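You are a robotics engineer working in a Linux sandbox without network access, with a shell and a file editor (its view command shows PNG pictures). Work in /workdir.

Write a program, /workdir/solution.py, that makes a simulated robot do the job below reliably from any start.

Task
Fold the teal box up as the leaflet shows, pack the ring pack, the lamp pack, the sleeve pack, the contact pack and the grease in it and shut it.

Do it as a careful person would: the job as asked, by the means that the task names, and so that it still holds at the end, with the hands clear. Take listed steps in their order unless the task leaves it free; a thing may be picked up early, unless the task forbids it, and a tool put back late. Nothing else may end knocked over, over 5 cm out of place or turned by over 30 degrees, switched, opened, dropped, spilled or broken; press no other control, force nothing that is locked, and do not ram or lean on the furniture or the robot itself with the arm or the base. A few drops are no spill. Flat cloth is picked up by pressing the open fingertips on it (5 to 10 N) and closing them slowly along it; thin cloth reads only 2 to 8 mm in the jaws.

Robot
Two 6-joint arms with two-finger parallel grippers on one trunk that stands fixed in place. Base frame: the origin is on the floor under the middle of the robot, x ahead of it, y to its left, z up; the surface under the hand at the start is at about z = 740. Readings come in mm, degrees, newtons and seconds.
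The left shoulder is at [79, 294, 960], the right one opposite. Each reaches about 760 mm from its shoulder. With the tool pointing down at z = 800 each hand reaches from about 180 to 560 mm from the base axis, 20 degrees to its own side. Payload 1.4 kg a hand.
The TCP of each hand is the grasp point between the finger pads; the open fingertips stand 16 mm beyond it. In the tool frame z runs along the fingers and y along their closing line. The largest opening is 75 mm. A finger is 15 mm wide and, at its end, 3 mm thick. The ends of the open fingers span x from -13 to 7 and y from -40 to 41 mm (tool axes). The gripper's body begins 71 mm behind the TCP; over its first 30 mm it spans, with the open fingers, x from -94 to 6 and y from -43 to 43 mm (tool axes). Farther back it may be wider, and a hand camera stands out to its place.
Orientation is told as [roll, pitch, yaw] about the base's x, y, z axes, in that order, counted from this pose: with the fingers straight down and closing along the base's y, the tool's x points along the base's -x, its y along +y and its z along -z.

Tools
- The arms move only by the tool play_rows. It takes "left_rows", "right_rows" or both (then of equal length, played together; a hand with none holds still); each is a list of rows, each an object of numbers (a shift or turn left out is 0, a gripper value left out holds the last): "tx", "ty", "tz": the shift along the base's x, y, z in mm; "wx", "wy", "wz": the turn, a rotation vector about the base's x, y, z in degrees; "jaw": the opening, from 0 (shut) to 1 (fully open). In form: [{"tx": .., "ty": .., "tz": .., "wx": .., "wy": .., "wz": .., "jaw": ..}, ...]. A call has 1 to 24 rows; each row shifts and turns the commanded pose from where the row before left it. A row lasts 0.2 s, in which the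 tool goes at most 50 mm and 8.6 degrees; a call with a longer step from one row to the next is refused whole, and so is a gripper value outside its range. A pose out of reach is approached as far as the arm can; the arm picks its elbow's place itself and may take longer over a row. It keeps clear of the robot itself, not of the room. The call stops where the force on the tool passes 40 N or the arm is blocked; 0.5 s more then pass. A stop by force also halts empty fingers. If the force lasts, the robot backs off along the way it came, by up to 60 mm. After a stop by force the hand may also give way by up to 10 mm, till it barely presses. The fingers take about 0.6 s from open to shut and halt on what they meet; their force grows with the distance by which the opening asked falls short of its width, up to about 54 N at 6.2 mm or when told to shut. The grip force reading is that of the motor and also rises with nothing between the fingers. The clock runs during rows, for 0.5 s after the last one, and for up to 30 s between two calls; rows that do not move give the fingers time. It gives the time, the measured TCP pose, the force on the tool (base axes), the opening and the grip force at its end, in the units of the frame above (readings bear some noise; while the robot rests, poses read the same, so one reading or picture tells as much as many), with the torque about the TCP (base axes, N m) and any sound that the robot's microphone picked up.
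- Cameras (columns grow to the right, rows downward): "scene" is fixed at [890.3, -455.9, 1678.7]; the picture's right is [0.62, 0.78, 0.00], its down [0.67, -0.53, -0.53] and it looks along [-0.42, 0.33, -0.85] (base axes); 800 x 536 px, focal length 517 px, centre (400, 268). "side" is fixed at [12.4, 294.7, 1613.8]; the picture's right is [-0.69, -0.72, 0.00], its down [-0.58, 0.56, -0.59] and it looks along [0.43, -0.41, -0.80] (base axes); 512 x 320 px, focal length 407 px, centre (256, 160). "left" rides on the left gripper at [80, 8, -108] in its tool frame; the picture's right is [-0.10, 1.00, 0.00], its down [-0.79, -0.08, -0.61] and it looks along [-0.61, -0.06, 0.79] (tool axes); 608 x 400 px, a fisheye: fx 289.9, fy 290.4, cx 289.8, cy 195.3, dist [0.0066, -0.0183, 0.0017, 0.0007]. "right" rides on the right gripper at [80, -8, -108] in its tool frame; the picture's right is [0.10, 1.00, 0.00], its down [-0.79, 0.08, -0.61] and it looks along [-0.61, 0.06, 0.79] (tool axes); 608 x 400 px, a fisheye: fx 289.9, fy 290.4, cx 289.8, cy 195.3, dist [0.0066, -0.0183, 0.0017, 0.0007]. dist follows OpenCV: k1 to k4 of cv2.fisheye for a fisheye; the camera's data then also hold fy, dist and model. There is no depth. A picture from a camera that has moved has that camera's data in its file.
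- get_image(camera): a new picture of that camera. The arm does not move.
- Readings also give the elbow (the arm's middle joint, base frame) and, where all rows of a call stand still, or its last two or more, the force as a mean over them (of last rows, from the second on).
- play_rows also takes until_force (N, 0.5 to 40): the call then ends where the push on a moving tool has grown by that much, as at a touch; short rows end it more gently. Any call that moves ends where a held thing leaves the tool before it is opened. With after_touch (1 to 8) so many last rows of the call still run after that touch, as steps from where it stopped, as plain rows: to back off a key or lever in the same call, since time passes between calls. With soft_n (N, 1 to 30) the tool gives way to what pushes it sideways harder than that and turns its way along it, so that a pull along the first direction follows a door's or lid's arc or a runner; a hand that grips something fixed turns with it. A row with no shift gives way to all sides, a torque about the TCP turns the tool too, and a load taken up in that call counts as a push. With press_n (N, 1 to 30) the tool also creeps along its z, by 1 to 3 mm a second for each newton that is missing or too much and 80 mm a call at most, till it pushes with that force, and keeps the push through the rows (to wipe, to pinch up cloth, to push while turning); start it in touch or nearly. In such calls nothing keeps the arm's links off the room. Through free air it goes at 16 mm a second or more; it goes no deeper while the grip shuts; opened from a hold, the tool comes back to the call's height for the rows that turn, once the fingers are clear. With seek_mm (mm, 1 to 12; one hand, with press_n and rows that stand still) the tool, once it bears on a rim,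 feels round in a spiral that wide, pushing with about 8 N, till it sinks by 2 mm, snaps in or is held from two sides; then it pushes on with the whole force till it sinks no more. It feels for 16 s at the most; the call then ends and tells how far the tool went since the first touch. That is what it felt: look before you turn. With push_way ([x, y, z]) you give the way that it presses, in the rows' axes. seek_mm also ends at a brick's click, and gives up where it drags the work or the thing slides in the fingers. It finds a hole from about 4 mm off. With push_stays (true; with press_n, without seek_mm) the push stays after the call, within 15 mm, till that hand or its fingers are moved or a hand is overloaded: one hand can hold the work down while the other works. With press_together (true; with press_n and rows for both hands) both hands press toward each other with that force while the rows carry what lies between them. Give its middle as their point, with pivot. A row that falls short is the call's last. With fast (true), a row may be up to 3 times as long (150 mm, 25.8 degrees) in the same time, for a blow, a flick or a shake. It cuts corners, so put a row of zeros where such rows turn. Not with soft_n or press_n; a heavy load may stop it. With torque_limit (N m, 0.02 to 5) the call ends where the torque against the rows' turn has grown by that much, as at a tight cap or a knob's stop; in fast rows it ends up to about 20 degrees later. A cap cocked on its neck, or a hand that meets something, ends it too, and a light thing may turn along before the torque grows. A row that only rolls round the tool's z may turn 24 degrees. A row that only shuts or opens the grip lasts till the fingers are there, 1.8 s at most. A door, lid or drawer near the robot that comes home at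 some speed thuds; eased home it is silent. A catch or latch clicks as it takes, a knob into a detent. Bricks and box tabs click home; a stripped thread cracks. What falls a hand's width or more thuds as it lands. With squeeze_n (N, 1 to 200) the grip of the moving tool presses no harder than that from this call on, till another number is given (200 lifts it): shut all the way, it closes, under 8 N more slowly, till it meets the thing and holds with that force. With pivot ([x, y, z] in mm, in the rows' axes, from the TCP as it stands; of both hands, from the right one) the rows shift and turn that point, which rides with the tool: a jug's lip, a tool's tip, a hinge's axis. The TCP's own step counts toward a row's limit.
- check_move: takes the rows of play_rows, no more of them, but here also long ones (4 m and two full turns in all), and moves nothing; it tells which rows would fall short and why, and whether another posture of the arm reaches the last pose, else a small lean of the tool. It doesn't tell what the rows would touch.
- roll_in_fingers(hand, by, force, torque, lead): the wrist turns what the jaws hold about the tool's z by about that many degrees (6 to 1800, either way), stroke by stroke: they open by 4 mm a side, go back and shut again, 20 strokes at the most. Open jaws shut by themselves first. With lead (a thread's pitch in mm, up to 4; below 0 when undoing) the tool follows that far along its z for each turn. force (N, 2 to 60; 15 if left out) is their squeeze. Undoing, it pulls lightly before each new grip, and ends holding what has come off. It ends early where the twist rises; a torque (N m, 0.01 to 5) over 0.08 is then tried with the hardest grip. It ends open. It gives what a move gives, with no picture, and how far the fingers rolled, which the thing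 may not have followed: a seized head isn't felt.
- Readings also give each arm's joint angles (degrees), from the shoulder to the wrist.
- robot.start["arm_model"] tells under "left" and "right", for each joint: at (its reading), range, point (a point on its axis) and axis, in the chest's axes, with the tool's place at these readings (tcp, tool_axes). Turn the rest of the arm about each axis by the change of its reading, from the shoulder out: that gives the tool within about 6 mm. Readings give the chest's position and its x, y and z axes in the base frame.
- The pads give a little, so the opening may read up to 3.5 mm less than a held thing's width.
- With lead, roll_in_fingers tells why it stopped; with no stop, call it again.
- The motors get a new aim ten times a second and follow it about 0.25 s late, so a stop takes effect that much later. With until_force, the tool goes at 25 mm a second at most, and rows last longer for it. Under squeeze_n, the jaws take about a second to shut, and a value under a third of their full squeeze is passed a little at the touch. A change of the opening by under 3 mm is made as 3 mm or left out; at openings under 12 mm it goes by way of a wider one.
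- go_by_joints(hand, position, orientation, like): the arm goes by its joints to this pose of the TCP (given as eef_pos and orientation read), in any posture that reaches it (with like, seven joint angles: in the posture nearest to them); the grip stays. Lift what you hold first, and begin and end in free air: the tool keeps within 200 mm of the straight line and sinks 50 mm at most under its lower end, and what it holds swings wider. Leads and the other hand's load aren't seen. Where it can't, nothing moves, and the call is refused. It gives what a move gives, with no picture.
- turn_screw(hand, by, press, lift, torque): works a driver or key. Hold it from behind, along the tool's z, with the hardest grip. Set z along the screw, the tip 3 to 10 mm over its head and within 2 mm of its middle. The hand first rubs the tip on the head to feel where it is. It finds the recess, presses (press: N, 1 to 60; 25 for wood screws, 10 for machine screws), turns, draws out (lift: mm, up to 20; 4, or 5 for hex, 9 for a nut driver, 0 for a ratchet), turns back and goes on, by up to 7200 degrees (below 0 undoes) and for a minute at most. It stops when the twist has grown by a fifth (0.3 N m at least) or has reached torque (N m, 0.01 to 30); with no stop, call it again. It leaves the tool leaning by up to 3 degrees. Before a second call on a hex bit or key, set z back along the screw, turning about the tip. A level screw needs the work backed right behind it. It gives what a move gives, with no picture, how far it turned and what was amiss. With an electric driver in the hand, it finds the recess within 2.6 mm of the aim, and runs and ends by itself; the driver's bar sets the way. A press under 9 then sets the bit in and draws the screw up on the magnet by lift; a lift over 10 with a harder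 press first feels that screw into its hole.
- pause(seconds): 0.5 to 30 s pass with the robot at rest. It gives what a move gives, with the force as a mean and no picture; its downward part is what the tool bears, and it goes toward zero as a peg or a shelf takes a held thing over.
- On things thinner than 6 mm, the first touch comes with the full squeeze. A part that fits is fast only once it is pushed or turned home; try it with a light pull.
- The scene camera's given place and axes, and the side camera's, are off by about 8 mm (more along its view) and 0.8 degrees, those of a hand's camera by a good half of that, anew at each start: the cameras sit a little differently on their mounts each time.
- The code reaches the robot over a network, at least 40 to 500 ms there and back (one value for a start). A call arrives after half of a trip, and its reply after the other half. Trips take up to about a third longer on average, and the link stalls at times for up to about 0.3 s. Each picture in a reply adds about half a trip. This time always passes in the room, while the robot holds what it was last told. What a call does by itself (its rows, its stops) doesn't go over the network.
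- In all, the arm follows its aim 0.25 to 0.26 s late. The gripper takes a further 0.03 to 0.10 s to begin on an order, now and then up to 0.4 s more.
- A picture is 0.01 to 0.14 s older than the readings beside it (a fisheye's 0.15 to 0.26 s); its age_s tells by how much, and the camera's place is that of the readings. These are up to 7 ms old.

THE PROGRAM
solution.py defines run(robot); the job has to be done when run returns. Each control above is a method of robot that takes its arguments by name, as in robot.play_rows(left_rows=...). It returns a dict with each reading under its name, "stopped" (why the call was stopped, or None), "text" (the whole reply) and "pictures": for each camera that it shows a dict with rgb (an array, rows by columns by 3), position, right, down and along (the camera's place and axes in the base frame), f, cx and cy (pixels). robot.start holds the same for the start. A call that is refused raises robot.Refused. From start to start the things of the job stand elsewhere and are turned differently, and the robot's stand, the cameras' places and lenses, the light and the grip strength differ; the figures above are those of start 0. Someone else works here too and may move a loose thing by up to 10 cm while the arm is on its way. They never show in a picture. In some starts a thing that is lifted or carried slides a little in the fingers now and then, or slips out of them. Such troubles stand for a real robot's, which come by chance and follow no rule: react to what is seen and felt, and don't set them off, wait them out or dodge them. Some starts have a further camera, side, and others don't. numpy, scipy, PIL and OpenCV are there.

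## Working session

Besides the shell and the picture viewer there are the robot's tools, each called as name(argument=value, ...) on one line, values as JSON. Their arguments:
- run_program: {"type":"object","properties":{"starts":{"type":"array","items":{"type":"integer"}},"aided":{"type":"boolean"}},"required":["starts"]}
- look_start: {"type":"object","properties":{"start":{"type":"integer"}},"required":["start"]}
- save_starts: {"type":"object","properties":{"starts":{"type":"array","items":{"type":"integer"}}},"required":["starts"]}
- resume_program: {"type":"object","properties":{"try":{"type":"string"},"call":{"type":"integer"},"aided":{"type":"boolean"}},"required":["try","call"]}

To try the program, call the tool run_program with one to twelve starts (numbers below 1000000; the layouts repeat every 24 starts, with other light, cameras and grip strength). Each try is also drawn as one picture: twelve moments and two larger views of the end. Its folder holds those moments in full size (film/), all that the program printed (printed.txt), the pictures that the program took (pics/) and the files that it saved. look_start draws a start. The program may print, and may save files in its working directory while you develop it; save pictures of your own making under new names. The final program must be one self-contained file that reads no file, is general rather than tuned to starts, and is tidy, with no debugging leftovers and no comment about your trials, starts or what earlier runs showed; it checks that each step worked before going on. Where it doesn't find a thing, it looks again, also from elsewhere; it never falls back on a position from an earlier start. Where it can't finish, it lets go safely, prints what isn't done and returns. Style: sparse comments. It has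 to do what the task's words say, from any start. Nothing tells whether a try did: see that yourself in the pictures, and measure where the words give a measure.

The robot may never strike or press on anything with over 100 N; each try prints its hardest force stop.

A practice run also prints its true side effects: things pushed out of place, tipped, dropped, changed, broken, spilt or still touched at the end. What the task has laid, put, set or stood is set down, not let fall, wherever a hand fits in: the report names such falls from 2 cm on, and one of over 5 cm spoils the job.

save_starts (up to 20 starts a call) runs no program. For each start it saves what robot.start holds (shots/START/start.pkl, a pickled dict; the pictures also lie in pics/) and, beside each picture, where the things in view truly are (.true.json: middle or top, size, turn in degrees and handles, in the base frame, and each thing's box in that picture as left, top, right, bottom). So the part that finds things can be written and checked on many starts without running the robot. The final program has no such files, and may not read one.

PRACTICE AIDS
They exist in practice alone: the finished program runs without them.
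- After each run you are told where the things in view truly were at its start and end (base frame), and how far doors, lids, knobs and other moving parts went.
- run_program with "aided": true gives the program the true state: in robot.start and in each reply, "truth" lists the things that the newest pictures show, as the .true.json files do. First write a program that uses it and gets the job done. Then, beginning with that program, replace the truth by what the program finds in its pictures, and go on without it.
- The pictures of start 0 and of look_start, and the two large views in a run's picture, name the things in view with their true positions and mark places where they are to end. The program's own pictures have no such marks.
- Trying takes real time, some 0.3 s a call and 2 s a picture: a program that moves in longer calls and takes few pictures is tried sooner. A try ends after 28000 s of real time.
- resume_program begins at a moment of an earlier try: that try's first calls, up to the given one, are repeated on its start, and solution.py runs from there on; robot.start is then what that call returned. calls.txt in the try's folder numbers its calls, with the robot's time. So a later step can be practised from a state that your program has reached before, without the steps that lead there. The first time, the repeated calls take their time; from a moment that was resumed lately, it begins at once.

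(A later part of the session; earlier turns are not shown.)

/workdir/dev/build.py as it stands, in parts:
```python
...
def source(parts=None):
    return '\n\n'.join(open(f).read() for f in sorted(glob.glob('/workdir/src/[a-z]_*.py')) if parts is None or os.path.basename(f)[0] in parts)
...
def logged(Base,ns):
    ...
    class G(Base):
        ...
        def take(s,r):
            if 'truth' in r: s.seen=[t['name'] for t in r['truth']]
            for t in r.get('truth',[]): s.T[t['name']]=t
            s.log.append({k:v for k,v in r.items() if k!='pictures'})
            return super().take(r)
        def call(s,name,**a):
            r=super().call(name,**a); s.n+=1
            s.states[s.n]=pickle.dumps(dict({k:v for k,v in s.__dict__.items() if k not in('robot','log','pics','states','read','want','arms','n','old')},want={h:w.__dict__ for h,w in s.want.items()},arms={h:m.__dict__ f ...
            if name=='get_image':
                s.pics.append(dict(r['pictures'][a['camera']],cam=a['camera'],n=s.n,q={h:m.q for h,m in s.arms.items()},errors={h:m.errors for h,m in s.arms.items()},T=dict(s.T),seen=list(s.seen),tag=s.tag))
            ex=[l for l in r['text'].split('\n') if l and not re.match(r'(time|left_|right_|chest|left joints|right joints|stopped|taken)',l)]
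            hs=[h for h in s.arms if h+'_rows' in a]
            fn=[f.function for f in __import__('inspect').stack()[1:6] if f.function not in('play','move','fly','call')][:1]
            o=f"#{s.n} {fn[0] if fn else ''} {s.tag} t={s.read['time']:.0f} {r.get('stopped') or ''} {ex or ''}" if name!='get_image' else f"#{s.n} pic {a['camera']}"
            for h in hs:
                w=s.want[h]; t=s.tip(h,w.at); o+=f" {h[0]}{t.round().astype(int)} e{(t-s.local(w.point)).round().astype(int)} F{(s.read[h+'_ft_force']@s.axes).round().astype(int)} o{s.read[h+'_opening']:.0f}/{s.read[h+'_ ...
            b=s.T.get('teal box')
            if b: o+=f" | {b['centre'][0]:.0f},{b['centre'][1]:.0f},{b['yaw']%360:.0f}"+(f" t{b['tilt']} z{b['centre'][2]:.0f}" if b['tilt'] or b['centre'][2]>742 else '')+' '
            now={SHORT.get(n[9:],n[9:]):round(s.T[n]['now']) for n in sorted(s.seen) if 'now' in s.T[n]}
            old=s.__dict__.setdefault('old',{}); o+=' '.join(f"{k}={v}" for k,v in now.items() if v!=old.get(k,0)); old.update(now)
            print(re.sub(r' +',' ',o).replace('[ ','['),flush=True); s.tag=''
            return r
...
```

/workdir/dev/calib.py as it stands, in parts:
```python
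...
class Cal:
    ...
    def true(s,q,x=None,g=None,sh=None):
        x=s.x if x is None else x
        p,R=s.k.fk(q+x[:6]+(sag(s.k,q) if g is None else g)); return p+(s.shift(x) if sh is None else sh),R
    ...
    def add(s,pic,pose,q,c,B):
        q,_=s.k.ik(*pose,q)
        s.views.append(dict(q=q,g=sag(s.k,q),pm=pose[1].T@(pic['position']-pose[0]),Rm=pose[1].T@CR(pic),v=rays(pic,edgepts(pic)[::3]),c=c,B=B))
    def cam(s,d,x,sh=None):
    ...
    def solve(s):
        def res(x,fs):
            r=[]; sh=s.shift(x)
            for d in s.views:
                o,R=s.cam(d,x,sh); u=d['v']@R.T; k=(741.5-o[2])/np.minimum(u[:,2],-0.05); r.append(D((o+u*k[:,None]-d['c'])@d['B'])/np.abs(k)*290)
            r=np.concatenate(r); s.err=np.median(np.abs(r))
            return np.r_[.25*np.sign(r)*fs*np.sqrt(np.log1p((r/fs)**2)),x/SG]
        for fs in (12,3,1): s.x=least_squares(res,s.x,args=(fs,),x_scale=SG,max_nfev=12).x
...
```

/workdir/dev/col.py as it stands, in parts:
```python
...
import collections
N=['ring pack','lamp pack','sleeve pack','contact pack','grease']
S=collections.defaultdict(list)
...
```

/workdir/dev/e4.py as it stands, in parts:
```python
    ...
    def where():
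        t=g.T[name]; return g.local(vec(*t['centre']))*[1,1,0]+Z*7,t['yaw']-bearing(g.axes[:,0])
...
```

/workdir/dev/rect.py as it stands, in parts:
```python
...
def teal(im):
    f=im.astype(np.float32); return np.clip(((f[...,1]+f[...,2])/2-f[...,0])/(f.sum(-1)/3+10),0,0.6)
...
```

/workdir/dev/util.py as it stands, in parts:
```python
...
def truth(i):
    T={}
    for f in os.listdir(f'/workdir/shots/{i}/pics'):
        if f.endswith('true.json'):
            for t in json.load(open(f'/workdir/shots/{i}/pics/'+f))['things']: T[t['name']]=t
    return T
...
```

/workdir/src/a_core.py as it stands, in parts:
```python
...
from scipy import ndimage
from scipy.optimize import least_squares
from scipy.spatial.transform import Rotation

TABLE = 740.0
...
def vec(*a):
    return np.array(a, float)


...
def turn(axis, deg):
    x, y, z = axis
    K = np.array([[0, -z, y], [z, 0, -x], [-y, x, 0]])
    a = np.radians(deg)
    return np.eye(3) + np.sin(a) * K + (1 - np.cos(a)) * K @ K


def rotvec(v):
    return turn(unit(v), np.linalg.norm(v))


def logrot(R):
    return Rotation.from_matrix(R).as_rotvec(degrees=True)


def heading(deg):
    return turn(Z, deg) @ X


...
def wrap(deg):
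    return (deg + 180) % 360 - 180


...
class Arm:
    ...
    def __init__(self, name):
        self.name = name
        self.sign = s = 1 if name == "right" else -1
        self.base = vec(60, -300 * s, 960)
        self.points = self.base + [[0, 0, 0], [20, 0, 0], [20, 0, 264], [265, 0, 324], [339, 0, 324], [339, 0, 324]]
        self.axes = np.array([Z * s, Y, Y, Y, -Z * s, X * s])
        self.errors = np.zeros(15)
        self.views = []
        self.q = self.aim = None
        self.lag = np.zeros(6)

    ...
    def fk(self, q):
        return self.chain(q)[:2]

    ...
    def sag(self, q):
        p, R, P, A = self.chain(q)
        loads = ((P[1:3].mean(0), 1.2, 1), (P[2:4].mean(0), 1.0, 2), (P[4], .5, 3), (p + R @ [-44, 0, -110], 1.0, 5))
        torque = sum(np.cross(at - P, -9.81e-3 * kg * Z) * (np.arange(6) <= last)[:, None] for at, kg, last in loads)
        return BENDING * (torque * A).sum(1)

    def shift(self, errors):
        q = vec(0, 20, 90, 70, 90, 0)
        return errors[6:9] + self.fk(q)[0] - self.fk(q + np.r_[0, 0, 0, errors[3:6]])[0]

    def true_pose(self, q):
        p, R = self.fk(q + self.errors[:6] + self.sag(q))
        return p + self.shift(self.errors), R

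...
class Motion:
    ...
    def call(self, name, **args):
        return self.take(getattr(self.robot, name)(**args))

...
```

View /workdir/view/a.png

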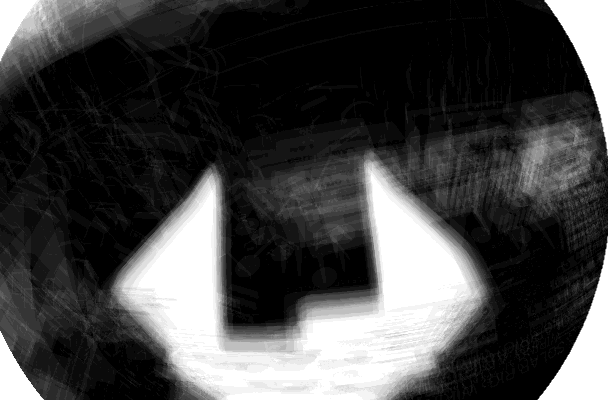

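```bash
cd /workdir; cp -r src src_old_ctx9; cat > src/b_model.py <<'E'
# ---------------------------------------------------------------- the box and the goods
# Box frame: origin under the middle of the base, x to the near side, y to the lid.

def mirrored(half):
    return half + [(-x, y) for x, y in half[::-1]]


END = {1: "near", -1: "far"}
PANELS = {  # parent, a point of the crease, bearing away from the crease, outline
    "base": (None, (0, 0), 0, mirrored([(101.5, -86.8), (101.5, 86.4)])),
    "front": ("base", (0, -86.8), 270, mirrored([(102, -86.8), (102, -139.7)])),
    "rim": ("front", (0, -139.7), 270, mirrored([(98.5, -139.7), (98.5, -146.5)])),
    "inner": ("rim", (0, -146.5), 270,
              mirrored([(98.5, -146.5), (96, -198.5), (74, -198.5), (72, -201.5), (41, -201.5), (39, -198.5)])),
    "back": ("base", (0, 86.4), 90, mirrored([(102, 86.4), (102, 139.2)])),
    "lid": ("back", (0, 139.2), 90, mirrored([(97.1, 139.2), (97.1, 303)])),
    "flap": ("lid", (0, 303), 90, mirrored([(92, 303), (81, 350)])),
}
for s, end in END.items():
    PANELS[end + " side"] = ("base", (101.5 * s, 0), 90 - 90 * s,
                             [(x * s, y) for x, y in ((101.5, -84), (155, -84), (155, 84), (101.5, 84))])
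    PANELS[end + " wing"] = ("lid", (97.1 * s, 240), 90 - 90 * s, [
        (x * s, y) for x, y in ((97.1, 146), (110, 151), (122, 162), (133, 178), (143, 198), (143, 281), (97.1, 297))])
    for t, which in ((-1, " front ear"), (1, " back ear")):
        PANELS[end + which] = (end + " side", (124 * s, 83 * t), 90 * t, [
            (x * s, y * t) for x, y in ((105, 83), (105, 143.5), (143, 143.5), (153.5, 123), (153.5, 83))])
NAMES = list(PANELS)
CARD = 3.0

GOODS = {  # length, width, height, hue, place in the box
    "ring pack": (66, 48, 20, 214, (-38, 40)),
    "grease": (49, 49, 21, 139, (38, 42)),
    "sleeve pack": (60, 36, 20, 3, (-56, -29)),
    "contact pack": (64, 32, 18, 268, (57, -28)),
    "lamp pack": (66, 40, 22, 47, (1, -28)),
}


def crease(name):
    _, point, out, _ = PANELS[name]
    return vec(*point, CARD / 2), out


class Blank:
    """Points round the edge of each panel, and where they go as the creases turn."""

    def __init__(self):
        self.parent = [NAMES.index(PANELS[n][0] or n) for n in NAMES]
        self.pivot = np.array([crease(n)[0] for n in NAMES])
        self.axis = np.array([heading(crease(n)[1] - 90) for n in NAMES])
        self.carries = np.eye(len(NAMES), dtype=bool)
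        rings = []
        for k, name in enumerate(NAMES):
            self.carries[k] |= self.carries[self.parent[k]]
            corners = np.array([(x, y, CARD / 2) for x, y in PANELS[name][3]])
            rings.append(np.concatenate([np.linspace(a, b, int(np.linalg.norm(b - a) / 7) + 1, endpoint=False)
                                         for a, b in zip(corners, np.roll(corners, -1, 0))]))
        self.points = np.concatenate(rings)
        self.panel = np.repeat(np.arange(len(rings)), [len(r) for r in rings])
        self.rings = [np.flatnonzero(self.panel == k) for k in range(len(rings))]
        self.after = np.concatenate([np.roll(r, -1) for r in self.rings])
        self.before = np.concatenate([np.roll(r, 1) for r in self.rings])

    def fold(self, origin, axes, angles):
        """The points, and each panel's axes and pivot. angles[0] belongs to the base and is idle."""
        R, t = [axes], [origin]
        for k in range(1, len(NAMES)):
            j = self.parent[k]
            R.append(R[j] @ turn(self.axis[k], angles[k]))
            t.append(t[j] + (R[j] - R[k]) @ self.pivot[k])
        R, t = np.array(R), np.array(t)
        return (np.einsum("nij,nj->ni", R[self.panel], self.points) + t[self.panel], R,
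                np.einsum("nij,nj->ni", R, self.pivot) + t)


BLANK = Blank()
E
cat > src/c_vision.py <<'E'
# ---------------------------------------------------------------- pictures

def sample(image, uv):
    return ndimage.map_coordinates(image, [uv[..., 1], uv[..., 0]], order=1, mode="nearest")


class View:
    """A picture, sorted into card and background. A camera's pose is (place, axes as columns)."""

    def __init__(self, picture, hand=None, arm=None):
        self.picture, self.hand = picture, hand
        self.pose = vec(*picture["position"]), np.array([picture[k] for k in ("right", "down", "along")], float).T
        if hand:
            self.q = arm.q
            p, R = arm.fk(arm.q)
            self.mount = (self.pose[0] - p) @ R, R.T @ self.pose[1]
        self.rgb = cv2.GaussianBlur(picture["rgb"].astype(np.float32), (0, 0), .8)
        self.hue, self.sat, self.val = cv2.split(cv2.cvtColor(self.rgb, cv2.COLOR_RGB2HSV))
        beige = (self.hue > 15) & (self.hue < 80) & (self.sat > .04) & (self.sat < .5)
        bright = self.val[beige & (self.val > 90)]
        self.light = np.median(bright) if bright.size else 150
        self.ground = beige & (self.val > .38 * self.light)
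        self.teal = (abs(self.hue - 180) < 19) & (self.sat > .33) & (self.val > .1 * self.light)
        self.vote = (self.teal * 1.0 - self.ground)[::2, ::2].astype(np.float32)

    def project(self, P, pose):
        c, k = (P - pose[0]) @ pose[1], self.picture
        if k.get("model") == "fisheye":
            r = np.hypot(c[..., 0], c[..., 1]) + 1e-9
            angle = np.arctan2(r, c[..., 2])
            scale = angle * np.polyval([*k["dist"][::-1], 1], np.minimum(angle, 1.4) ** 2) / r
        else:
            scale = 1 / np.maximum(c[..., 2], 20)
        return c[..., :2] * scale[..., None] * (k["f"], k.get("fy", k["f"])) + (k["cx"], k["cy"])

    def onto(self, uv, pose, z):
        """Where the pixel's ray meets a level plane."""
        k = self.picture
        xy = (uv - (k["cx"], k["cy"])) / (k["f"], k.get("fy", k["f"]))
        r = np.hypot(*xy) + 1e-9
        ray = pose[1] @ np.r_[xy, r / np.tan(r) if k.get("model") == "fisheye" else 1]
        return pose[0] + ray * (z - pose[0][2]) / min(ray[2], -.02)

    def inside(self, uv, margin=2):
        return ((uv > margin) & (uv < np.array(self.val.shape[::-1]) - 1 - margin)).all(-1)

    def edges(self):
        """Points where card borders on background, with the outward normals."""
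        mask = self.teal.astype(np.uint8)
        loops = [c[:, 0] for c in cv2.findContours(mask, cv2.RETR_LIST, cv2.CHAIN_APPROX_NONE)[0] if len(c) > 40]
        uv = np.concatenate(loops + [np.zeros((1, 2))]).astype(float)
        gy, gx = np.gradient(cv2.GaussianBlur(mask.astype(np.float32), (0, 0), 1.5))
        normal = -np.stack([sample(gx, uv), sample(gy, uv)], 1)
        normal /= np.linalg.norm(normal, axis=1)[:, None] + 1e-9
        steps = np.arange(-3.5, 3.6, .5)
        red = sample(self.rgb[..., 0], uv[:, None] + normal[:, None] * steps[:, None])
        rise = np.clip((red - red[:, :1]) / np.maximum(red[:, -1:] - red[:, :1], 1), 0, 1)
        good = (red[:, -1] > red[:, 0] + 15) & (sample(self.ground * 1.0, uv + 4 * normal) > .5) & self.inside(uv, 4)
        offset = 3.5 - (rise[:, 1:] + rise[:, :-1]).sum(1) / 4
        return (uv + normal * offset[:, None])[good], normal[good]

    def cover(self, uv, shrink=1):
        mask = np.zeros(self.teal[::shrink, ::shrink].shape, np.uint8)
        corners = np.round(uv * 4 / shrink).astype(np.int32)
        for ring in BLANK.rings:
            cv2.fillPoly(mask, [corners[ring]], 1, shift=2)
        return mask

    def overlap(self, P, pose):
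        return float(self.vote.ravel() @ self.cover(self.project(P, pose), 2).ravel())

    def outline(self, P, R, pose):
        """The blank's silhouette: indices of its points, their places on the card's face and outward normals."""
        uv = self.project(P, pose)
        along = uv[BLANK.after] - uv[BLANK.before]
        normal = along[:, ::-1] * (1, -1) / (np.linalg.norm(along, axis=1)[:, None] + 1e-9)
        mask = self.cover(uv)
        ahead, behind = (sample(mask, uv + normal * d) > 0 for d in (2.5, -2.5))
        index = np.flatnonzero((ahead != behind) & self.inside(uv, 5))
        normal = normal[index] * np.where(ahead[index], -1, 1)[:, None]
        half = R[BLANK.panel[index], :, 2] * CARD / 2
        outward = np.sign(((self.project(P[index] + half, pose) - uv[index]) * normal).sum(1))
        return index, P[index] + half * outward[:, None], normal

    def spot(self, name, pose, z):
        """Places (misfit, x, y, yaw) where one of the goods may lie at height z."""
        length, width, height, hue, _ = GOODS[name]
        off = abs(wrap(self.hue - hue))
        mask = (off < 17) & (self.sat > (.58 if name == "lamp pack" else .36)) & (self.val > .16 * self.light)
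        mask = cv2.morphologyEx(mask.astype(np.uint8), cv2.MORPH_OPEN, np.ones((2, 2), np.uint8), anchor=(0, 0))
        mask = np.roll(mask, (1, 1), (0, 1))
        count, labels, stats, _ = cv2.connectedComponentsWithStats(cv2.dilate(mask, np.ones((7, 7), np.uint8)))
        ways = np.array([heading(a)[:2] for a in range(0, 360, 15)])
        if length == width:
            body = np.array([heading(a) * width / 2 + Z * h for a in range(0, 360, 15) for h in (height - 8, height)])
        else:
            body = np.array([(x * length, y * width, h) for x in (-.5, .5) for y in (-.5, .5) for h in (1, height)])
        found = []
        for k in np.argsort(-stats[1:, 4])[:4] + 1:
            uv = np.argwhere((labels == k) & (mask > 0))[:, ::-1]
            middle = self.onto(uv.mean(0), pose, z + height * .8)
            scale = np.linalg.norm(middle - pose[0]) / self.picture["f"]
            if not .12 < len(uv) * scale ** 2 / (length * width) < 2:
                continue
            reach = (uv @ ways.T).max(0)

            def misfit(x):
                P = body @ turn(Z, x[2]).T + (x[0], x[1], z)
                return ((self.project(P, pose) @ ways.T).max(0) - reach) * scale

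            fits = [least_squares(misfit, (*middle[:2], yaw), loss="soft_l1", max_nfev=12)
                    for yaw in ((0,) if length == width else (0, 60, 120))]
            best = min(fits, key=lambda f: f.cost)
            found.append((float(np.sqrt(np.mean(best.fun ** 2))), *best.x))
        return sorted(found)


# ---------------------------------------------------------------- keeping track

ARM_DOUBT = [.4, .7, .7, 4, 1.3, 2.8, 3, 3, 3, 4, 3, 4, .4, .4, .4]
SLOT = {"left": slice(0, 15), "right": slice(15, 30)}
BOX, SHAKE, LIFT, BENDS = slice(30, 33), slice(33, 39), slice(39, 42), slice(42, None)


class Eyes(Motion):
    """Fits the blank's outline to each picture. One Kalman filter holds both arms' errors and the box's place."""

    def __init__(self, robot):
        super().__init__(robot)
        self.state = np.zeros(33)
        self.cov = np.diag(np.square(ARM_DOUBT * 2 + [300, 300, 90]))
        self.angles = dict.fromkeys(NAMES, 0.0)
        self.doubt = dict.fromkeys(NAMES, .7)

    def view(self, h):
        return View(self.call("get_image", camera=h)["pictures"][h], h, self.arms[h])

    def camera(self, view, state=None):
        state = self.state if state is None else state
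        if not view.hand:
            return view.pose
        errors = state[SLOT[view.hand]]
        p, R = self.arms[view.hand].true_pose(view.q, errors)
        return p + R @ (view.mount[0] + errors[9:12]), R @ rotvec(errors[12:]) @ view.mount[1]

    def put(self, x, y, yaw):
        self.state[BOX] = x, y, yaw
        self.origin, self.axes = vec(x, y, TABLE), turn(Z, yaw)

    def unsure(self, mm):
        self.cov[BOX, BOX] += np.diag([mm, mm, mm / 2.5]) ** 2

    def expect(self, name, angle, doubt):
        self.angles[name], self.doubt[name] = angle, doubt

    @staticmethod
    def folded(x):
        z, roll, pitch = x[LIFT]
        return BLANK.fold(vec(x[30], x[31], TABLE + z), turn(Z, x[32]) @ rotvec(vec(roll, pitch, 0)), x[BENDS])

    def search(self, view, x, spread):
        """Moves and folds the blank, one number at a time, till it covers what is teal."""
        pose, x, start = self.camera(view, x), x.copy(), x.copy()
        free = [k for k in range(30, len(x)) if (k < 33 and spread[k] > 1) or (k >= 42 and spread[k] > 9)]

        def score(x):
            return view.overlap(self.folded(x)[0], pose) - 6 * np.sum(((x - start)[free] / spread[free]) ** 2)

        best = score(x)
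        for share in (1, .5, .25):
            for _ in range(8):
                before = best
                for k in free:
                    for step in np.array((1, -1) if k < 33 else (1, -1, 2, -2)) * share * min(spread[k], 12 if k == 32 else 40):
                        trial = x.copy()
                        trial[k] += step
                        if (value := score(trial)) > best:
                            best, x = value, trial
                if best == before:
                    break
        return x, best

    def fit(self, view, rough=False):
        """Takes in one picture. False, and nothing is changed, if the outline doesn't fit."""
        shake = [.8] * 3 + [.2] * 3 if view.hand else [9] * 3 + [.9] * 3
        lift = [.3, .1, .1] if max(self.angles.values()) < 40 else [1.5, .8, .8]
        prior = np.r_[self.state, np.zeros(9), [self.angles[n] for n in NAMES]]
        spread = np.r_[np.sqrt(np.diag(self.cov)), shake, lift, [self.doubt[n] for n in NAMES]]
        weight = np.diag(spread ** -2.0)
        weight[:33, :33] = np.linalg.inv(self.cov)
        x = self.search(view, prior, spread)[0]
        uv, normal = view.edges()
        if len(uv) < 60:
            return False
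        tree = cKDTree(np.c_[uv, normal * 12])
        twist = np.zeros((6, len(x)))
        twist[:, SHAKE] = np.eye(6)
        for turn_no, scale in enumerate((30, 20, 14, 10) * rough + (8, 6, 5, 4, 3, 2, 2, 1.5, 1.5, 1.2)):
            place, axes = self.camera(view, x)
            if view.hand and turn_no % 5 == 0:
                for k in range(len(x))[SLOT[view.hand]]:
                    p, R = self.camera(view, x + .2 * (np.arange(len(x)) == k))
                    twist[:, k] = np.r_[p - place, logrot(R @ axes.T)] / .2
            pose = place + x[SHAKE][:3], rotvec(x[SHAKE][3:]) @ axes
            P, R, pivots = self.folded(x)
            index, P, n = view.outline(P, R, pose)
            at = view.project(P, pose)
            apart, nearest = tree.query(np.c_[at, n * 12])
            miss = ((at - uv[nearest]) * n).sum(1)
            trust = (apart < 3 * scale + 4) / (1 + (miss / scale) ** 2) ** 2
            g = np.stack([((view.project(P + e * .1, pose) - at) * n).sum(1) / .1 for e in (X, Y, Z)], 1)
            lever = np.radians(np.cross(P - vec(x[30], x[31], TABLE), g))
            J = -np.c_[g, np.radians(np.cross(P - pose[0], g))] @ twist
            J[:, BOX], J[:, LIFT] = np.c_[g[:, :2], lever[:, 2]], np.c_[g[:, 2], (lever @ R[0])[:, :2]]
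            hinge = np.einsum("kij,kj->ki", R, BLANK.axis)
            J[:, BENDS] = np.radians(np.cross(P, g) @ hinge.T - g @ np.cross(hinge, pivots).T) * BLANK.carries[BLANK.panel[index]]
            J[:, BENDS.start] = 0
            w = trust / max(.7, scale / 3) ** 2 / max(1, trust.sum() / 50)
            H = weight + J.T @ (J * w[:, None])
            x = x - np.linalg.solve(H, J.T @ (w * miss) + weight @ (x - prior))
        outside, inside = (sample(view.vote, (at + n * d) / 2) for d in (5, -5))
        matched = (apart < 7) & (abs(miss) < 2.5)
        against = ~matched & ((outside > .5) | (inside < -.5))
        self.quality = matched.sum(), against.sum()
        if matched.sum() < 25 or against.sum() > .6 * matched.sum():
            return False
        cov = np.linalg.inv(H)
        self.state, self.cov = x[:33], cov[:33, :33]
        self.put(*x[BOX])
        for h, arm in self.arms.items():
            arm.errors = self.state[SLOT[h]].copy()
        for name, angle, variance in zip(NAMES, x[BENDS], np.diag(cov)[BENDS]):
            self.expect(name, angle, min(self.doubt[name], 3 * np.sqrt(variance) + 2))
        return True

    def discover(self, view):
        """Looks for the flat blank anywhere in the picture."""
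        count, _, stats, middles = cv2.connectedComponentsWithStats(view.teal.astype(np.uint8))
        if count < 2:
            return False
        middle = view.onto(middles[1 + np.argmax(stats[1:, 4])], self.camera(view), TABLE)
        x, spread = np.r_[self.state, np.zeros(9 + len(NAMES))], np.zeros(42 + len(NAMES))
        spread[BOX] = 40
        tries = []
        for yaw in range(0, 360, 30):
            x[BOX] = *(middle - 70 * heading(yaw + 90))[:2], yaw
            tries.append(self.search(view, x, spread))
        self.put(*max(tries, key=lambda t: t[1])[0][BOX])
        return self.fit(view, rough=True)
E
python3 - <<'E'
import re
s=open('/workdir/src/a_core.py').read()
s=s.replace("from scipy.optimize import least_squares\n","from scipy.optimize import least_squares\nfrom scipy.spatial import cKDTree\n")
s=s.replace("        self.views = []\n","")
s=s.replace('''    def true_pose(self, q):
        p, R = self.fk(q + self.errors[:6] + self.sag(q))
        return p + self.shift(self.errors), R''','''    def true_pose(self, q, errors=None):
        errors = self.errors if errors is None else errors
        p, R = self.fk(q + errors[:6] + self.sag(q))
        return p + self.shift(errors), R''')
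open('/workdir/src/a_core.py','w').write(s)
E
cat > dev/v1.py <<'E'
import build,time,sys; from util import *
exec(build.source('abc')); np.set_printoptions(precision=1,suppress=True,linewidth=200)
class R: pass
for i in range(24):
    r=R(); r.start=start(i); T=truth(i); b=T['teal box']; tr=np.array([*b['centre'][:2],b['yaw']%360]); o=f'{i} '
    for cam in ('scene','side','right'):
        g=Eyes(r); t=time.process_time(); p=r.start['pictures'][cam]
        v=View(p,*((cam,g.arms[cam]) if cam=='right' else ())); ok=g.discover(v)
        o+=f"| {cam} {int(ok)} {getattr(g,'quality',0)} {wrap(g.state[BOX]-tr)} {time.process_time()-t:.1f}s "
    print(o.replace('np.int64',''))
E
cd dev; python3 v1.py
```

```text
0 | scene 1 ((261), (0)) [-1.5  4.1  0. ] 0.2s | side 1 ((212), (3)) [ 6.9 -2.7  0.4] 0.2s | right 1 ((216), (8)) [7.5 2.1 1.6] 0.3s 
1 | scene 1 ((260), (3)) [12.9 -5.5  1. ] 0.3s | side 1 ((119), (12)) [25.7 -2.4  0.1] 0.2s | right 1 ((215), (2)) [  4.9 -10.7  -1.6] 0.3s 
2 | scene 1 ((225), (3)) [-15.9 -21.7  -1.1] 0.2s | side 1 ((159), (0)) [ 10.3 -15.7  -0.4] 0.2s | right 1 ((228), (7)) [ 5.  14.3  2.3] 0.3s 
3 | scene 1 ((262), (4)) [ 4.4 10.3 -1.5] 0.2s | side 1 ((178), (1)) [20.9 -5.5 -0.5] 0.2s | right 1 ((220), (2)) [ 9.3 16.6  3.5] 0.3s 
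4 | scene 1 ((194), (3)) [ 6.2 -2.4  0.2] 0.2s | side 1 ((254), (5)) [ -4.9 -15.8  -0.1] 0.2s | right 1 ((224), (6)) [ 4.6  0.8 -0. ] 0.3s 
5 | scene 1 ((242), (2)) [ -6.3 -20.8  -0.7] 0.2s | side 1 ((218), (3)) [ -1.9 -17.8   0.5] 0.2s | right 1 ((209), (3)) [ -6.2 -14.8  -3.6] 0.3s 
6 | scene 1 ((250), (1)) [10.3  5.4  0.4] 0.2s | side 1 ((192), (1)) [19.8 -6.1 -0.3] 0.2s | right 1 ((216), (4)) [-2.7 -0.6  1.6] 0.3s 
7 | scene 1 ((153), (0)) [9.2 6.5 0.5] 0.3s | side 1 ((160), (2)) [21.7 -3.7  0.4] 0.2s | right 1 ((238), (9)) [ 6.2  0.4 -0. ] 0.3s 
8 | scene 1 ((219), (6)) [-1.2 16.  -0.3] 0.3s | side 1 ((190), (8)) [39.  -0.2  0.2] 0.2s | right 1 ((193), (2)) [ -5.  -21.   -4.5] 0.3s 
9 | scene 1 ((260), (5)) [1.2 0.3 0.2] 0.3s | side 1 ((213), (0)) [ 17.  -14.2  -0.1] 0.2s | right 1 ((247), (4)) [8.3 9.7 1.3] 0.3s 
10 | scene 1 ((171), (2)) [ 0.5  6.3 -0.6] 0.2s | side 1 ((207), (0)) [ 22.  -15.3  -0.5] 0.2s | right 1 ((207), (6)) [ 0.3 -4.3 -1.7] 0.3s 
11 | scene 1 ((261), (6)) [ 9.  -2.4  0.4] 0.2s | side 1 ((221), (0)) [12.2 -3.  -0.3] 0.3s | right 1 ((231), (5)) [ 7.  -1.8 -1.3] 0.3s 
12 | scene 1 ((242), (1)) [-4.  -4.3 -1. ] 0.2s | side 1 ((244), (0)) [-3.1  1.9 -0.3] 0.2s | right 1 ((220), (4)) [7.  7.5 0.8] 0.3s 
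13 | scene 1 ((211), (1)) [ 12.5 -17.4   0.6] 0.2s | side 1 ((252), (0)) [ -4.7 -16.1   0.3] 0.2s | right 1 ((244), (6)) [13.3  2.9  0.7] 0.3s 
14 | scene 1 ((223), (5)) [3.5 4.8 0.1] 0.2s | side 1 ((240), (0)) [  0.  -19.5  -0.2] 0.2s | right 1 ((205), (2)) [ 4.2 -2.8  0.1] 0.3s 
15 | scene 1 ((226), (1)) [  7.4 -26.8   0.5] 0.2s | side 1 ((242), (1)) [17.8  7.4  0.2] 0.2s | right 1 ((251), (3)) [-3.7 -3.3 -2.6] 0.3s 
16 | scene 1 ((234), (2)) [ -4.5 -16.   -0.1] 0.3s | side 1 ((205), (1)) [ 15.7 -12.4  -0.4] 0.2s | right 1 ((244), (5)) [ 7.5  0.8 -0.9] 0.3s 
17 | scene 1 ((228), (5)) [  2.7 -18.    0. ] 0.2s | side 1 ((256), (0)) [-2.9 -9.1  0.1] 0.2s | right 1 ((231), (3)) [ 2.3 -7.7 -3.4] 0.3s 
18 | scene 1 ((187), (1)) [ 2.6 -0.5 -0.4] 0.3s | side 1 ((244), (0)) [21.2  0.8 -0.2] 0.2s | right 1 ((226), (4)) [ -2.1 -15.5  -4.3] 0.3s 
19 | scene 1 ((261), (4)) [ 8.7  4.2 -0.1] 0.3s | side 1 ((241), (0)) [-3.5 -9.6 -0. ] 0.2s | right 1 ((221), (4)) [ 8.8 14.1  3.8] 0.3s 
20 | scene 1 ((259), (8)) [-11.9 -17.3  -0.6] 0.3s | side 1 ((226), (1)) [ 9.8 -1.5 -0.5] 0.2s | right 1 ((223), (4)) [-5.7 -3.7 -1.9] 0.3s 
21 | scene 1 ((232), (6)) [  4.  -13.2  -0.5] 0.2s | side 1 ((256), (1)) [-8.4  0.1 -0.2] 0.2s | right 1 ((242), (5)) [-4.8 -8.3 -4. ] 0.3s 
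22 | scene 1 ((258), (5)) [ -2.6 -10.5   0.1] 0.2s | side 1 ((212), (0)) [8.5 7.2 0.5] 0.2s | right 1 ((208), (17)) [1.3 2.5 1.8] 0.3s 
23 | scene 1 ((221), (4)) [19.3 -3.   0.5] 0.2s | side 1 ((256), (1)) [ 7.5 -9.8  0.3] 0.3s | right 1 ((214), (7)) [ 3.4 13.2  3.7] 0.3s 
```

```bash
cd /workdir/dev; cat > v2.py <<'E'
import build,time,sys; from util import *
exec(build.source('abc')); np.set_printoptions(precision=1,suppress=True,linewidth=200)
class R: pass
for st in (5,7,8,13):
    log,pics=pickle.load(open(f'/workdir/runs/005_start{st}/log.pkl','rb'))
    r=R(); r.start=start(st); T=truth(st); b=T['teal box']; tr=np.array([*b['centre'][:2],b['yaw']%360])
    g=Eyes(r); print(st,g.discover(View(r.start['pictures']['scene'])),wrap(g.state[BOX]-tr)); cnt={h:0 for h in HANDS}; o={h:'' for h in HANDS}; E={n:[] for n in GOODS}
    for p in pics:
        h=p['cam']; arm=g.arms[h]; arm.q=arm.ik(*p['pose'][h])[0]; v=View(p,h,arm); c0=g.camera(v); t=time.process_time()
        ok=g.fit(v,rough=cnt[h]<3); cnt[h]+=1; c1=g.camera(v); tip=lambda c:c[0]+c[1]@[0,-17,147]
        o[h]+=f" {'' if ok else 'FAIL'}{np.linalg.norm(tip(c1)-tip(c0)):.1f}({g.quality[0]}/{g.quality[1]})"; dt=time.process_time()-t
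        if cnt[h]>3:
          for n in GOODS:
            f=v.spot(n,c1,TABLE); f=[x for x in f if np.hypot(*(np.array(x[1:3])-T[n]['centre'][:2]))<40]
            if f and f[0][0]<2.5: E[n].append([f[0][0],*(np.array(f[0][1:3])-T[n]['centre'][:2]),(f[0][3]-T[n]['yaw']+90)%180-90])
    for h in HANDS: print(' ',h,o[h],'\n   ',g.arms[h].errors)
    print('  box',wrap(g.state[BOX]-tr),dt)
    for n,e in E.items():
        if e: print('   ',n,len(e),np.mean(e,0),np.std(e,0))
E
python3 v2.py
```

```text
5 True [ -6.3 -20.8  -0.7]
  left  5.9(192/23) 2.4(220/10) 1.4(141/20) 1.1(153/11) 0.8(181/16) 0.6(171/5) 0.8(205/22) 0.1(215/15) 1.3(214/27) 0.7(169/19) 0.4(190/11) 0.2(213/24) 0.2(239/14) 0.1(230/15) 
    [-0.1 -0.7  0.   1.  -0.5 -2.1  1.6  0.6  1.2 -1.8 -1.5  7.2  0.5  0.   0.1]
  right  4.6(166/18) 2.3(130/17) 2.3(132/16) 1.0(200/6) 0.6(152/19) 1.2(192/20) 0.8(158/9) 0.2(111/6) 0.5(131/11) 0.5(165/25) 0.3(141/17) 0.3(177/6) 0.1(139/8) 0.5(149/20) 
    [ 0.2 -1.1 -0.1  6.7  1.4 -2.9 -1.5 -1.6  0.7 -4.8 -1.4 -3.5  0.1 -0.1 -0. ]
  box [-0.3 -1.1 -0. ] 0.045602740000000086
    ring pack 4 [ 1.9  5.6  9.  -6.5] [0.2 1.2 4.1 1.1]
    grease 4 [ 1.5  2.3  5.2 52.1] [ 0.4  1.2  3.4 10.8]
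    sleeve pack 4 [ 0.9  3.6  7.  -1.8] [0.2 0.5 3.4 0.5]
    contact pack 11 [1.8 4.1 4.1 3.1] [0.3 2.3 2.5 2.3]
    lamp pack 3 [ 2.2  7.6  6.8 -2.2] [0.1 0.7 2.6 2.2]
7 True [9.2 6.5 0.5]
  left  11.1(146/17) 0.8(157/14) 6.6(193/9) 1.5(221/7) 0.6(218/3) 0.2(232/6) 0.7(130/14) 0.4(180/25) 0.3(231/15) 0.8(142/20) 0.3(158/4) 0.2(170/27) 0.4(162/20) 0.1(159/10) 
    [-0.2 -0.9 -0.1  2.6 -0.4  1.4 -0.4  0.4  0.7  8.6 -2.6 -4.5 -0.2 -0.6  0.1]
  right  9.3(204/8) 4.5(123/7) 0.7(161/8) 2.0(218/12) 1.1(209/18) 0.4(231/22) 0.4(152/12) 0.3(184/4) 1.0(109/12) 2.2(192/21) 0.3(120/6) 0.1(134/6) 0.8(213/18) 0.2(131/3) 
    [-0.1 -0.9 -0.4 -0.9 -0.  -0.4  0.4  0.1 -1.4  5.4 -0.2  0.2  0.1 -0.5  0. ]
  box [ 1.6 -0.6  0. ] 0.04428504000000011
    ring pack 5 [ 2.3  5.2  6.4 15.7] [ 0.2  3.6  1.8 33.8]
    grease 4 [1.8 0.2 2.9 9. ] [ 0.5  0.3  2.3 57.8]
    sleeve pack 5 [ 1.1  0.3  5.3 -0.9] [0.3 2.  3.2 1.9]
    contact pack 2 [ 1.9 -3.4  5.9 -7.8] [0.3 4.7 3.2 8. ]
    lamp pack 8 [ 2.   1.3  8.1 -5.8] [0.2 3.3 3.  4.4]
8 True [-1.2 16.  -0.3]
  left  10.0(202/10) 2.3(152/27) 2.9(171/23) 0.1(154/19) 2.3(112/9) 0.4(121/12) 0.1(143/15) 0.5(159/7) 0.7(181/14) 1.0(115/2) 0.2(241/11) 0.1(182/6) 0.1(263/5) 0.2(212/5) 
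    [-0.2 -0.7 -0.2 -3.8  1.3 -0.2 -1.   1.2  0.2 -3.4 -1.2  0.3  0.2  0.2  0.1]
  right  5.5(184/27) 2.6(234/14) 2.1(139/19) 0.5(150/8) 1.1(130/18) 2.2(142/12) 1.0(127/7) 1.3(151/13) 0.2(182/14) 0.5(146/6) 0.6(141/17) 0.1(169/17) 0.4(149/5) 0.3(122/13) 
    [-0.3 -0.5 -0.6  4.  -1.2 -4.9  1.3  0.4  0.6 -2.   3.7  4.4  0.2 -0.1 -0.2]
  box [1.  0.1 0.1] 0.04502654000000028
    grease 2 [ 2.3 -1.6 -1.1 16.6] [ 0.   1.2  0.8 72.5]
    sleeve pack 10 [ 0.7 -2.3  3.4  3.1] [0.4 3.  4.7 3.5]
    contact pack 5 [2.1 1.4 4.  2.9] [0.3 1.6 2.1 1.7]
    lamp pack 6 [  1.8  -3.4  13.1 -12.2] [ 0.5  2.2  7.8 13.3]
13 True [ 12.5 -17.4   0.6]
  left  16.4(180/14) 1.9(176/23) 1.4(185/6) 0.4(190/8) 1.0(261/3) 0.6(242/16) 1.4(174/9) 0.5(199/15) 0.3(148/22) 0.2(160/1) 0.8(192/21) 0.3(233/18) 0.3(143/16) 1.1(189/20) 
    [-0.2 -1.3  0.6 -3.1  1.4 -1.7  1.2 -1.3 -1.   2.3 -2.4 -0.9 -0.5  0.3  0.1]
  right  19.7(187/9) 6.6(110/26) 0.7(154/6) 2.4(162/9) 0.9(132/12) 0.2(161/18) 1.7(132/3) 1.2(194/12) 0.2(145/1) 0.3(121/2) 0.1(108/17) 0.0(136/11) 0.2(174/16) 0.2(113/17) 
    [  0.   -0.9  -0.3  -3.6   0.2  -0.2  -0.2  -0.4   0.9   6.2  -3.3 -10.6   0.6   0.    0.1]
  box [0.7 0.4 0.5] 0.05090565999999974
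    ring pack 5 [ 2.4  5.5  5.5 -4.7] [0.2 2.4 1.2 2. ]
    sleeve pack 8 [ 1.1  2.2  3.8 -1.6] [0.3 1.8 1.9 2. ]
    lamp pack 1 [ 2.4  8.4 11.3  9.3] [0. 0. 0. 0.]
```

```bash
cd /workdir/dev; cat > v3.py <<'E'
import build,time,sys; from util import *
exec(build.source('abc')); np.set_printoptions(precision=1,suppress=True,linewidth=200)
rows=[]
for st,cam in ((6,'left'),(9,'left'),(1,'right'),(22,'left')):
    s=start(st); v=View(s['pictures'][cam]); T={t['name']:t for t in json.load(open(f'/workdir/shots/{st}/pics/000_{cam}.true.json'))['things']}; row=[]
    for name in GOODS:
        hue=GOODS[name][3]; off=abs(wrap(v.hue-hue)); mask=(off<17)&(v.sat>(.58 if name=='lamp pack' else .36))&(v.val>.16*v.light)
        u=v.project(vec(*truth(st)[name]['centre']),v.pose).astype(int); u=np.clip(u,45,[560,350])
        im=cv2.resize(s['pictures'][cam]['rgb'][u[1]-45:u[1]+45,u[0]-45:u[0]+45],None,fx=3,fy=3,interpolation=cv2.INTER_CUBIC); m=cv2.resize(mask[u[1]-45:u[1]+45,u[0]-45:u[0]+45].astype(np.uint8),None,fx=3,fy=3,interpolation=cv2.INTER_NEAREST)
        cv2.drawContours(im,cv2.findContours(m,cv2.RETR_EXTERNAL,cv2.CHAIN_APPROX_NONE)[0],-1,(255,255,255),1); row.append(im)
    rows.append(np.hstack(row))
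cv2.imwrite('/workdir/view/a.png',np.vstack(rows)[:,:,::-1])
E
python3 v3.py
```

```text
(no output)
```

View /workdir/view/a.png

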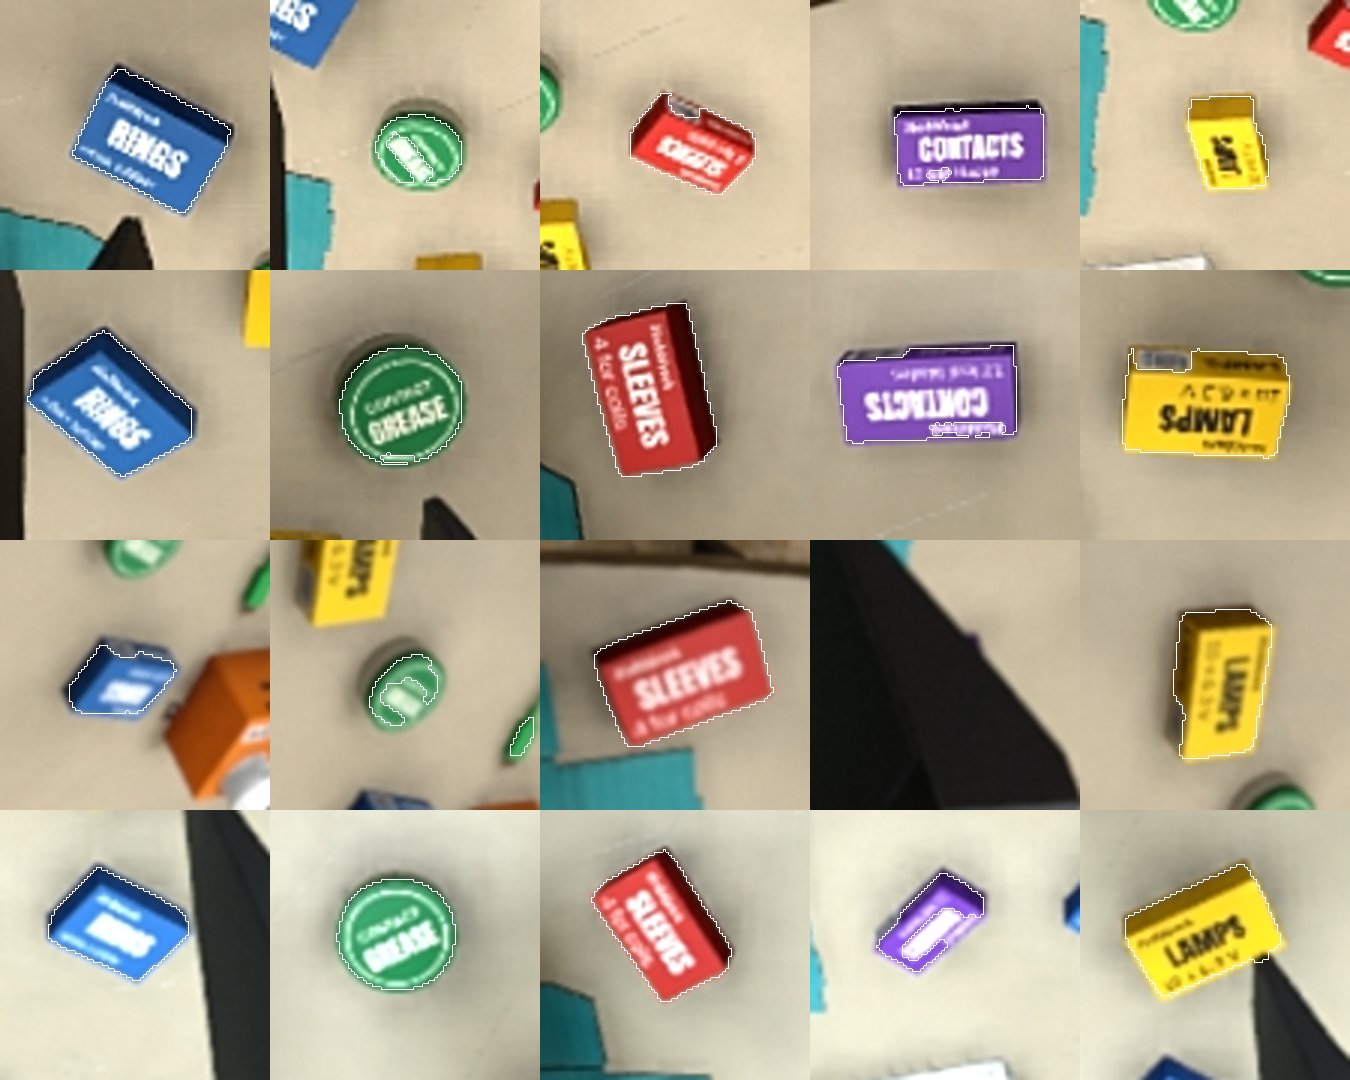

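```bash
cd /workdir; python3 - <<'E'
s=open('src/c_vision.py').read()
s=s.replace('''        mask = cv2.morphologyEx(mask.astype(np.uint8), cv2.MORPH_OPEN, np.ones((2, 2), np.uint8), anchor=(0, 0))
        mask = np.roll(mask, (1, 1), (0, 1))
''','''        mask = cv2.medianBlur(mask.astype(np.uint8), 3)
''').replace("reach = (uv @ ways.T).max(0)","reach = (uv @ ways.T).max(0) + 1").replace("(height - 8, height)","(height - 6, height)")
open('src/c_vision.py','w').write(s)
E
cat > dev/v4.py <<'E'
import build,time,sys; from util import *
exec(build.source('abc')); np.set_printoptions(precision=1,suppress=True,linewidth=200)
class R: pass
CELL=5; GRID=np.stack(np.meshgrid(np.arange(150,800,CELL),np.arange(-650,450,CELL),[TABLE],indexing='ij'),-1)[:,:,0]
ims=[]; E={n:[] for n in GOODS}
for i in range(24):
    r=R(); r.start=start(i); T=truth(i); b=T['teal box']; g=Eyes(r); g.put(*b['centre'][:2],b['yaw']); g.cov[BOX,BOX]=np.eye(3)*.3
    V=[View(r.start['pictures'][h],h,g.arms[h]) for h in HANDS]; ok=[g.fit(v,True) for v in V]
    bare=np.zeros(GRID.shape[:2],bool); thing=bare.copy()
    for v,k in zip(V,ok):
        if not k: continue
        pose=g.camera(v); uv=v.project(GRID,pose); near=v.inside(uv)&(np.linalg.norm(GRID-pose[0],axis=-1)<600)
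        usual=np.median(v.sat[v.ground]); smooth=cv2.blur(abs(cv2.Laplacian(cv2.GaussianBlur(v.val,(0,0),1),-1)),(5,5))<.012*v.light
        bare|=near&(sample((v.ground&smooth&(abs(v.sat-usual)<.09))*1.0,uv)>.5)
        thing|=near&(sample(((v.sat>.45)&(v.val>.35*v.light)&~v.teal&~v.ground)*1.0,uv)>.3)
        for n in GOODS:
            f=[x for x in v.spot(n,pose,TABLE) if np.hypot(*(np.array(x[1:3])-T[n]['centre'][:2]))<40]
            if f and np.linalg.norm(pose[0]-T[n]['centre'])<450: E[n].append([f[0][0],*(np.array(f[0][1:3])-T[n]['centre'][:2]),(f[0][3]-T[n]['yaw']+90)%180-90])
    im=np.zeros((*bare.shape,3),np.uint8); im[bare]=200; im[thing]=(0,0,255); im=cv2.resize(im[::-1,::-1],None,fx=1.7,fy=1.7,interpolation=0); cv2.putText(im,f'{i} {ok}',(5,20),0,.5,(0,255,255)); ims.append(im)
cv2.imwrite('/workdir/view/a.png',np.vstack([np.hstack(ims[i:i+4]) for i in range(0,24,4)]))
for n,e in E.items(): e=np.array(e); k=e[:,0]<2; print(n,len(e),k.sum(),np.median(e[k],0),np.std(e[k],0),np.abs(e[k]).max(0),np.sort(e[~k,0]))
E
cd dev; python3 v4.py
```

```text
ring pack 11 11 [ 1.  -1.   1.4  0.3] [0.4 2.1 2.1 1.2] [1.9 3.4 5.7 4. ] []
grease 24 21 [ 0.9 -1.1  2.2 42.6] [ 0.6  1.7  1.4 53.9] [ 1.8  4.6  4.5 84.6] [2.2 3.1 4.2]
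sleeve pack 22 22 [ 0.9 -0.4  1.8  0.3] [0.2 2.  1.6 1. ] [1.4 4.4 4.9 1.9] []
contact pack 20 14 [ 1.5 -0.5  2.7  0.1] [0.3 1.6 1.7 1. ] [2.  3.2 4.6 2.2] [2.  2.4 2.4 2.4 2.5 2.5]
lamp pack 13 11 [ 0.9 -0.2  2.7  0.6] [0.4 1.8 1.4 1.9] [2.  4.  4.7 4.7] [5.5 9.1]
```

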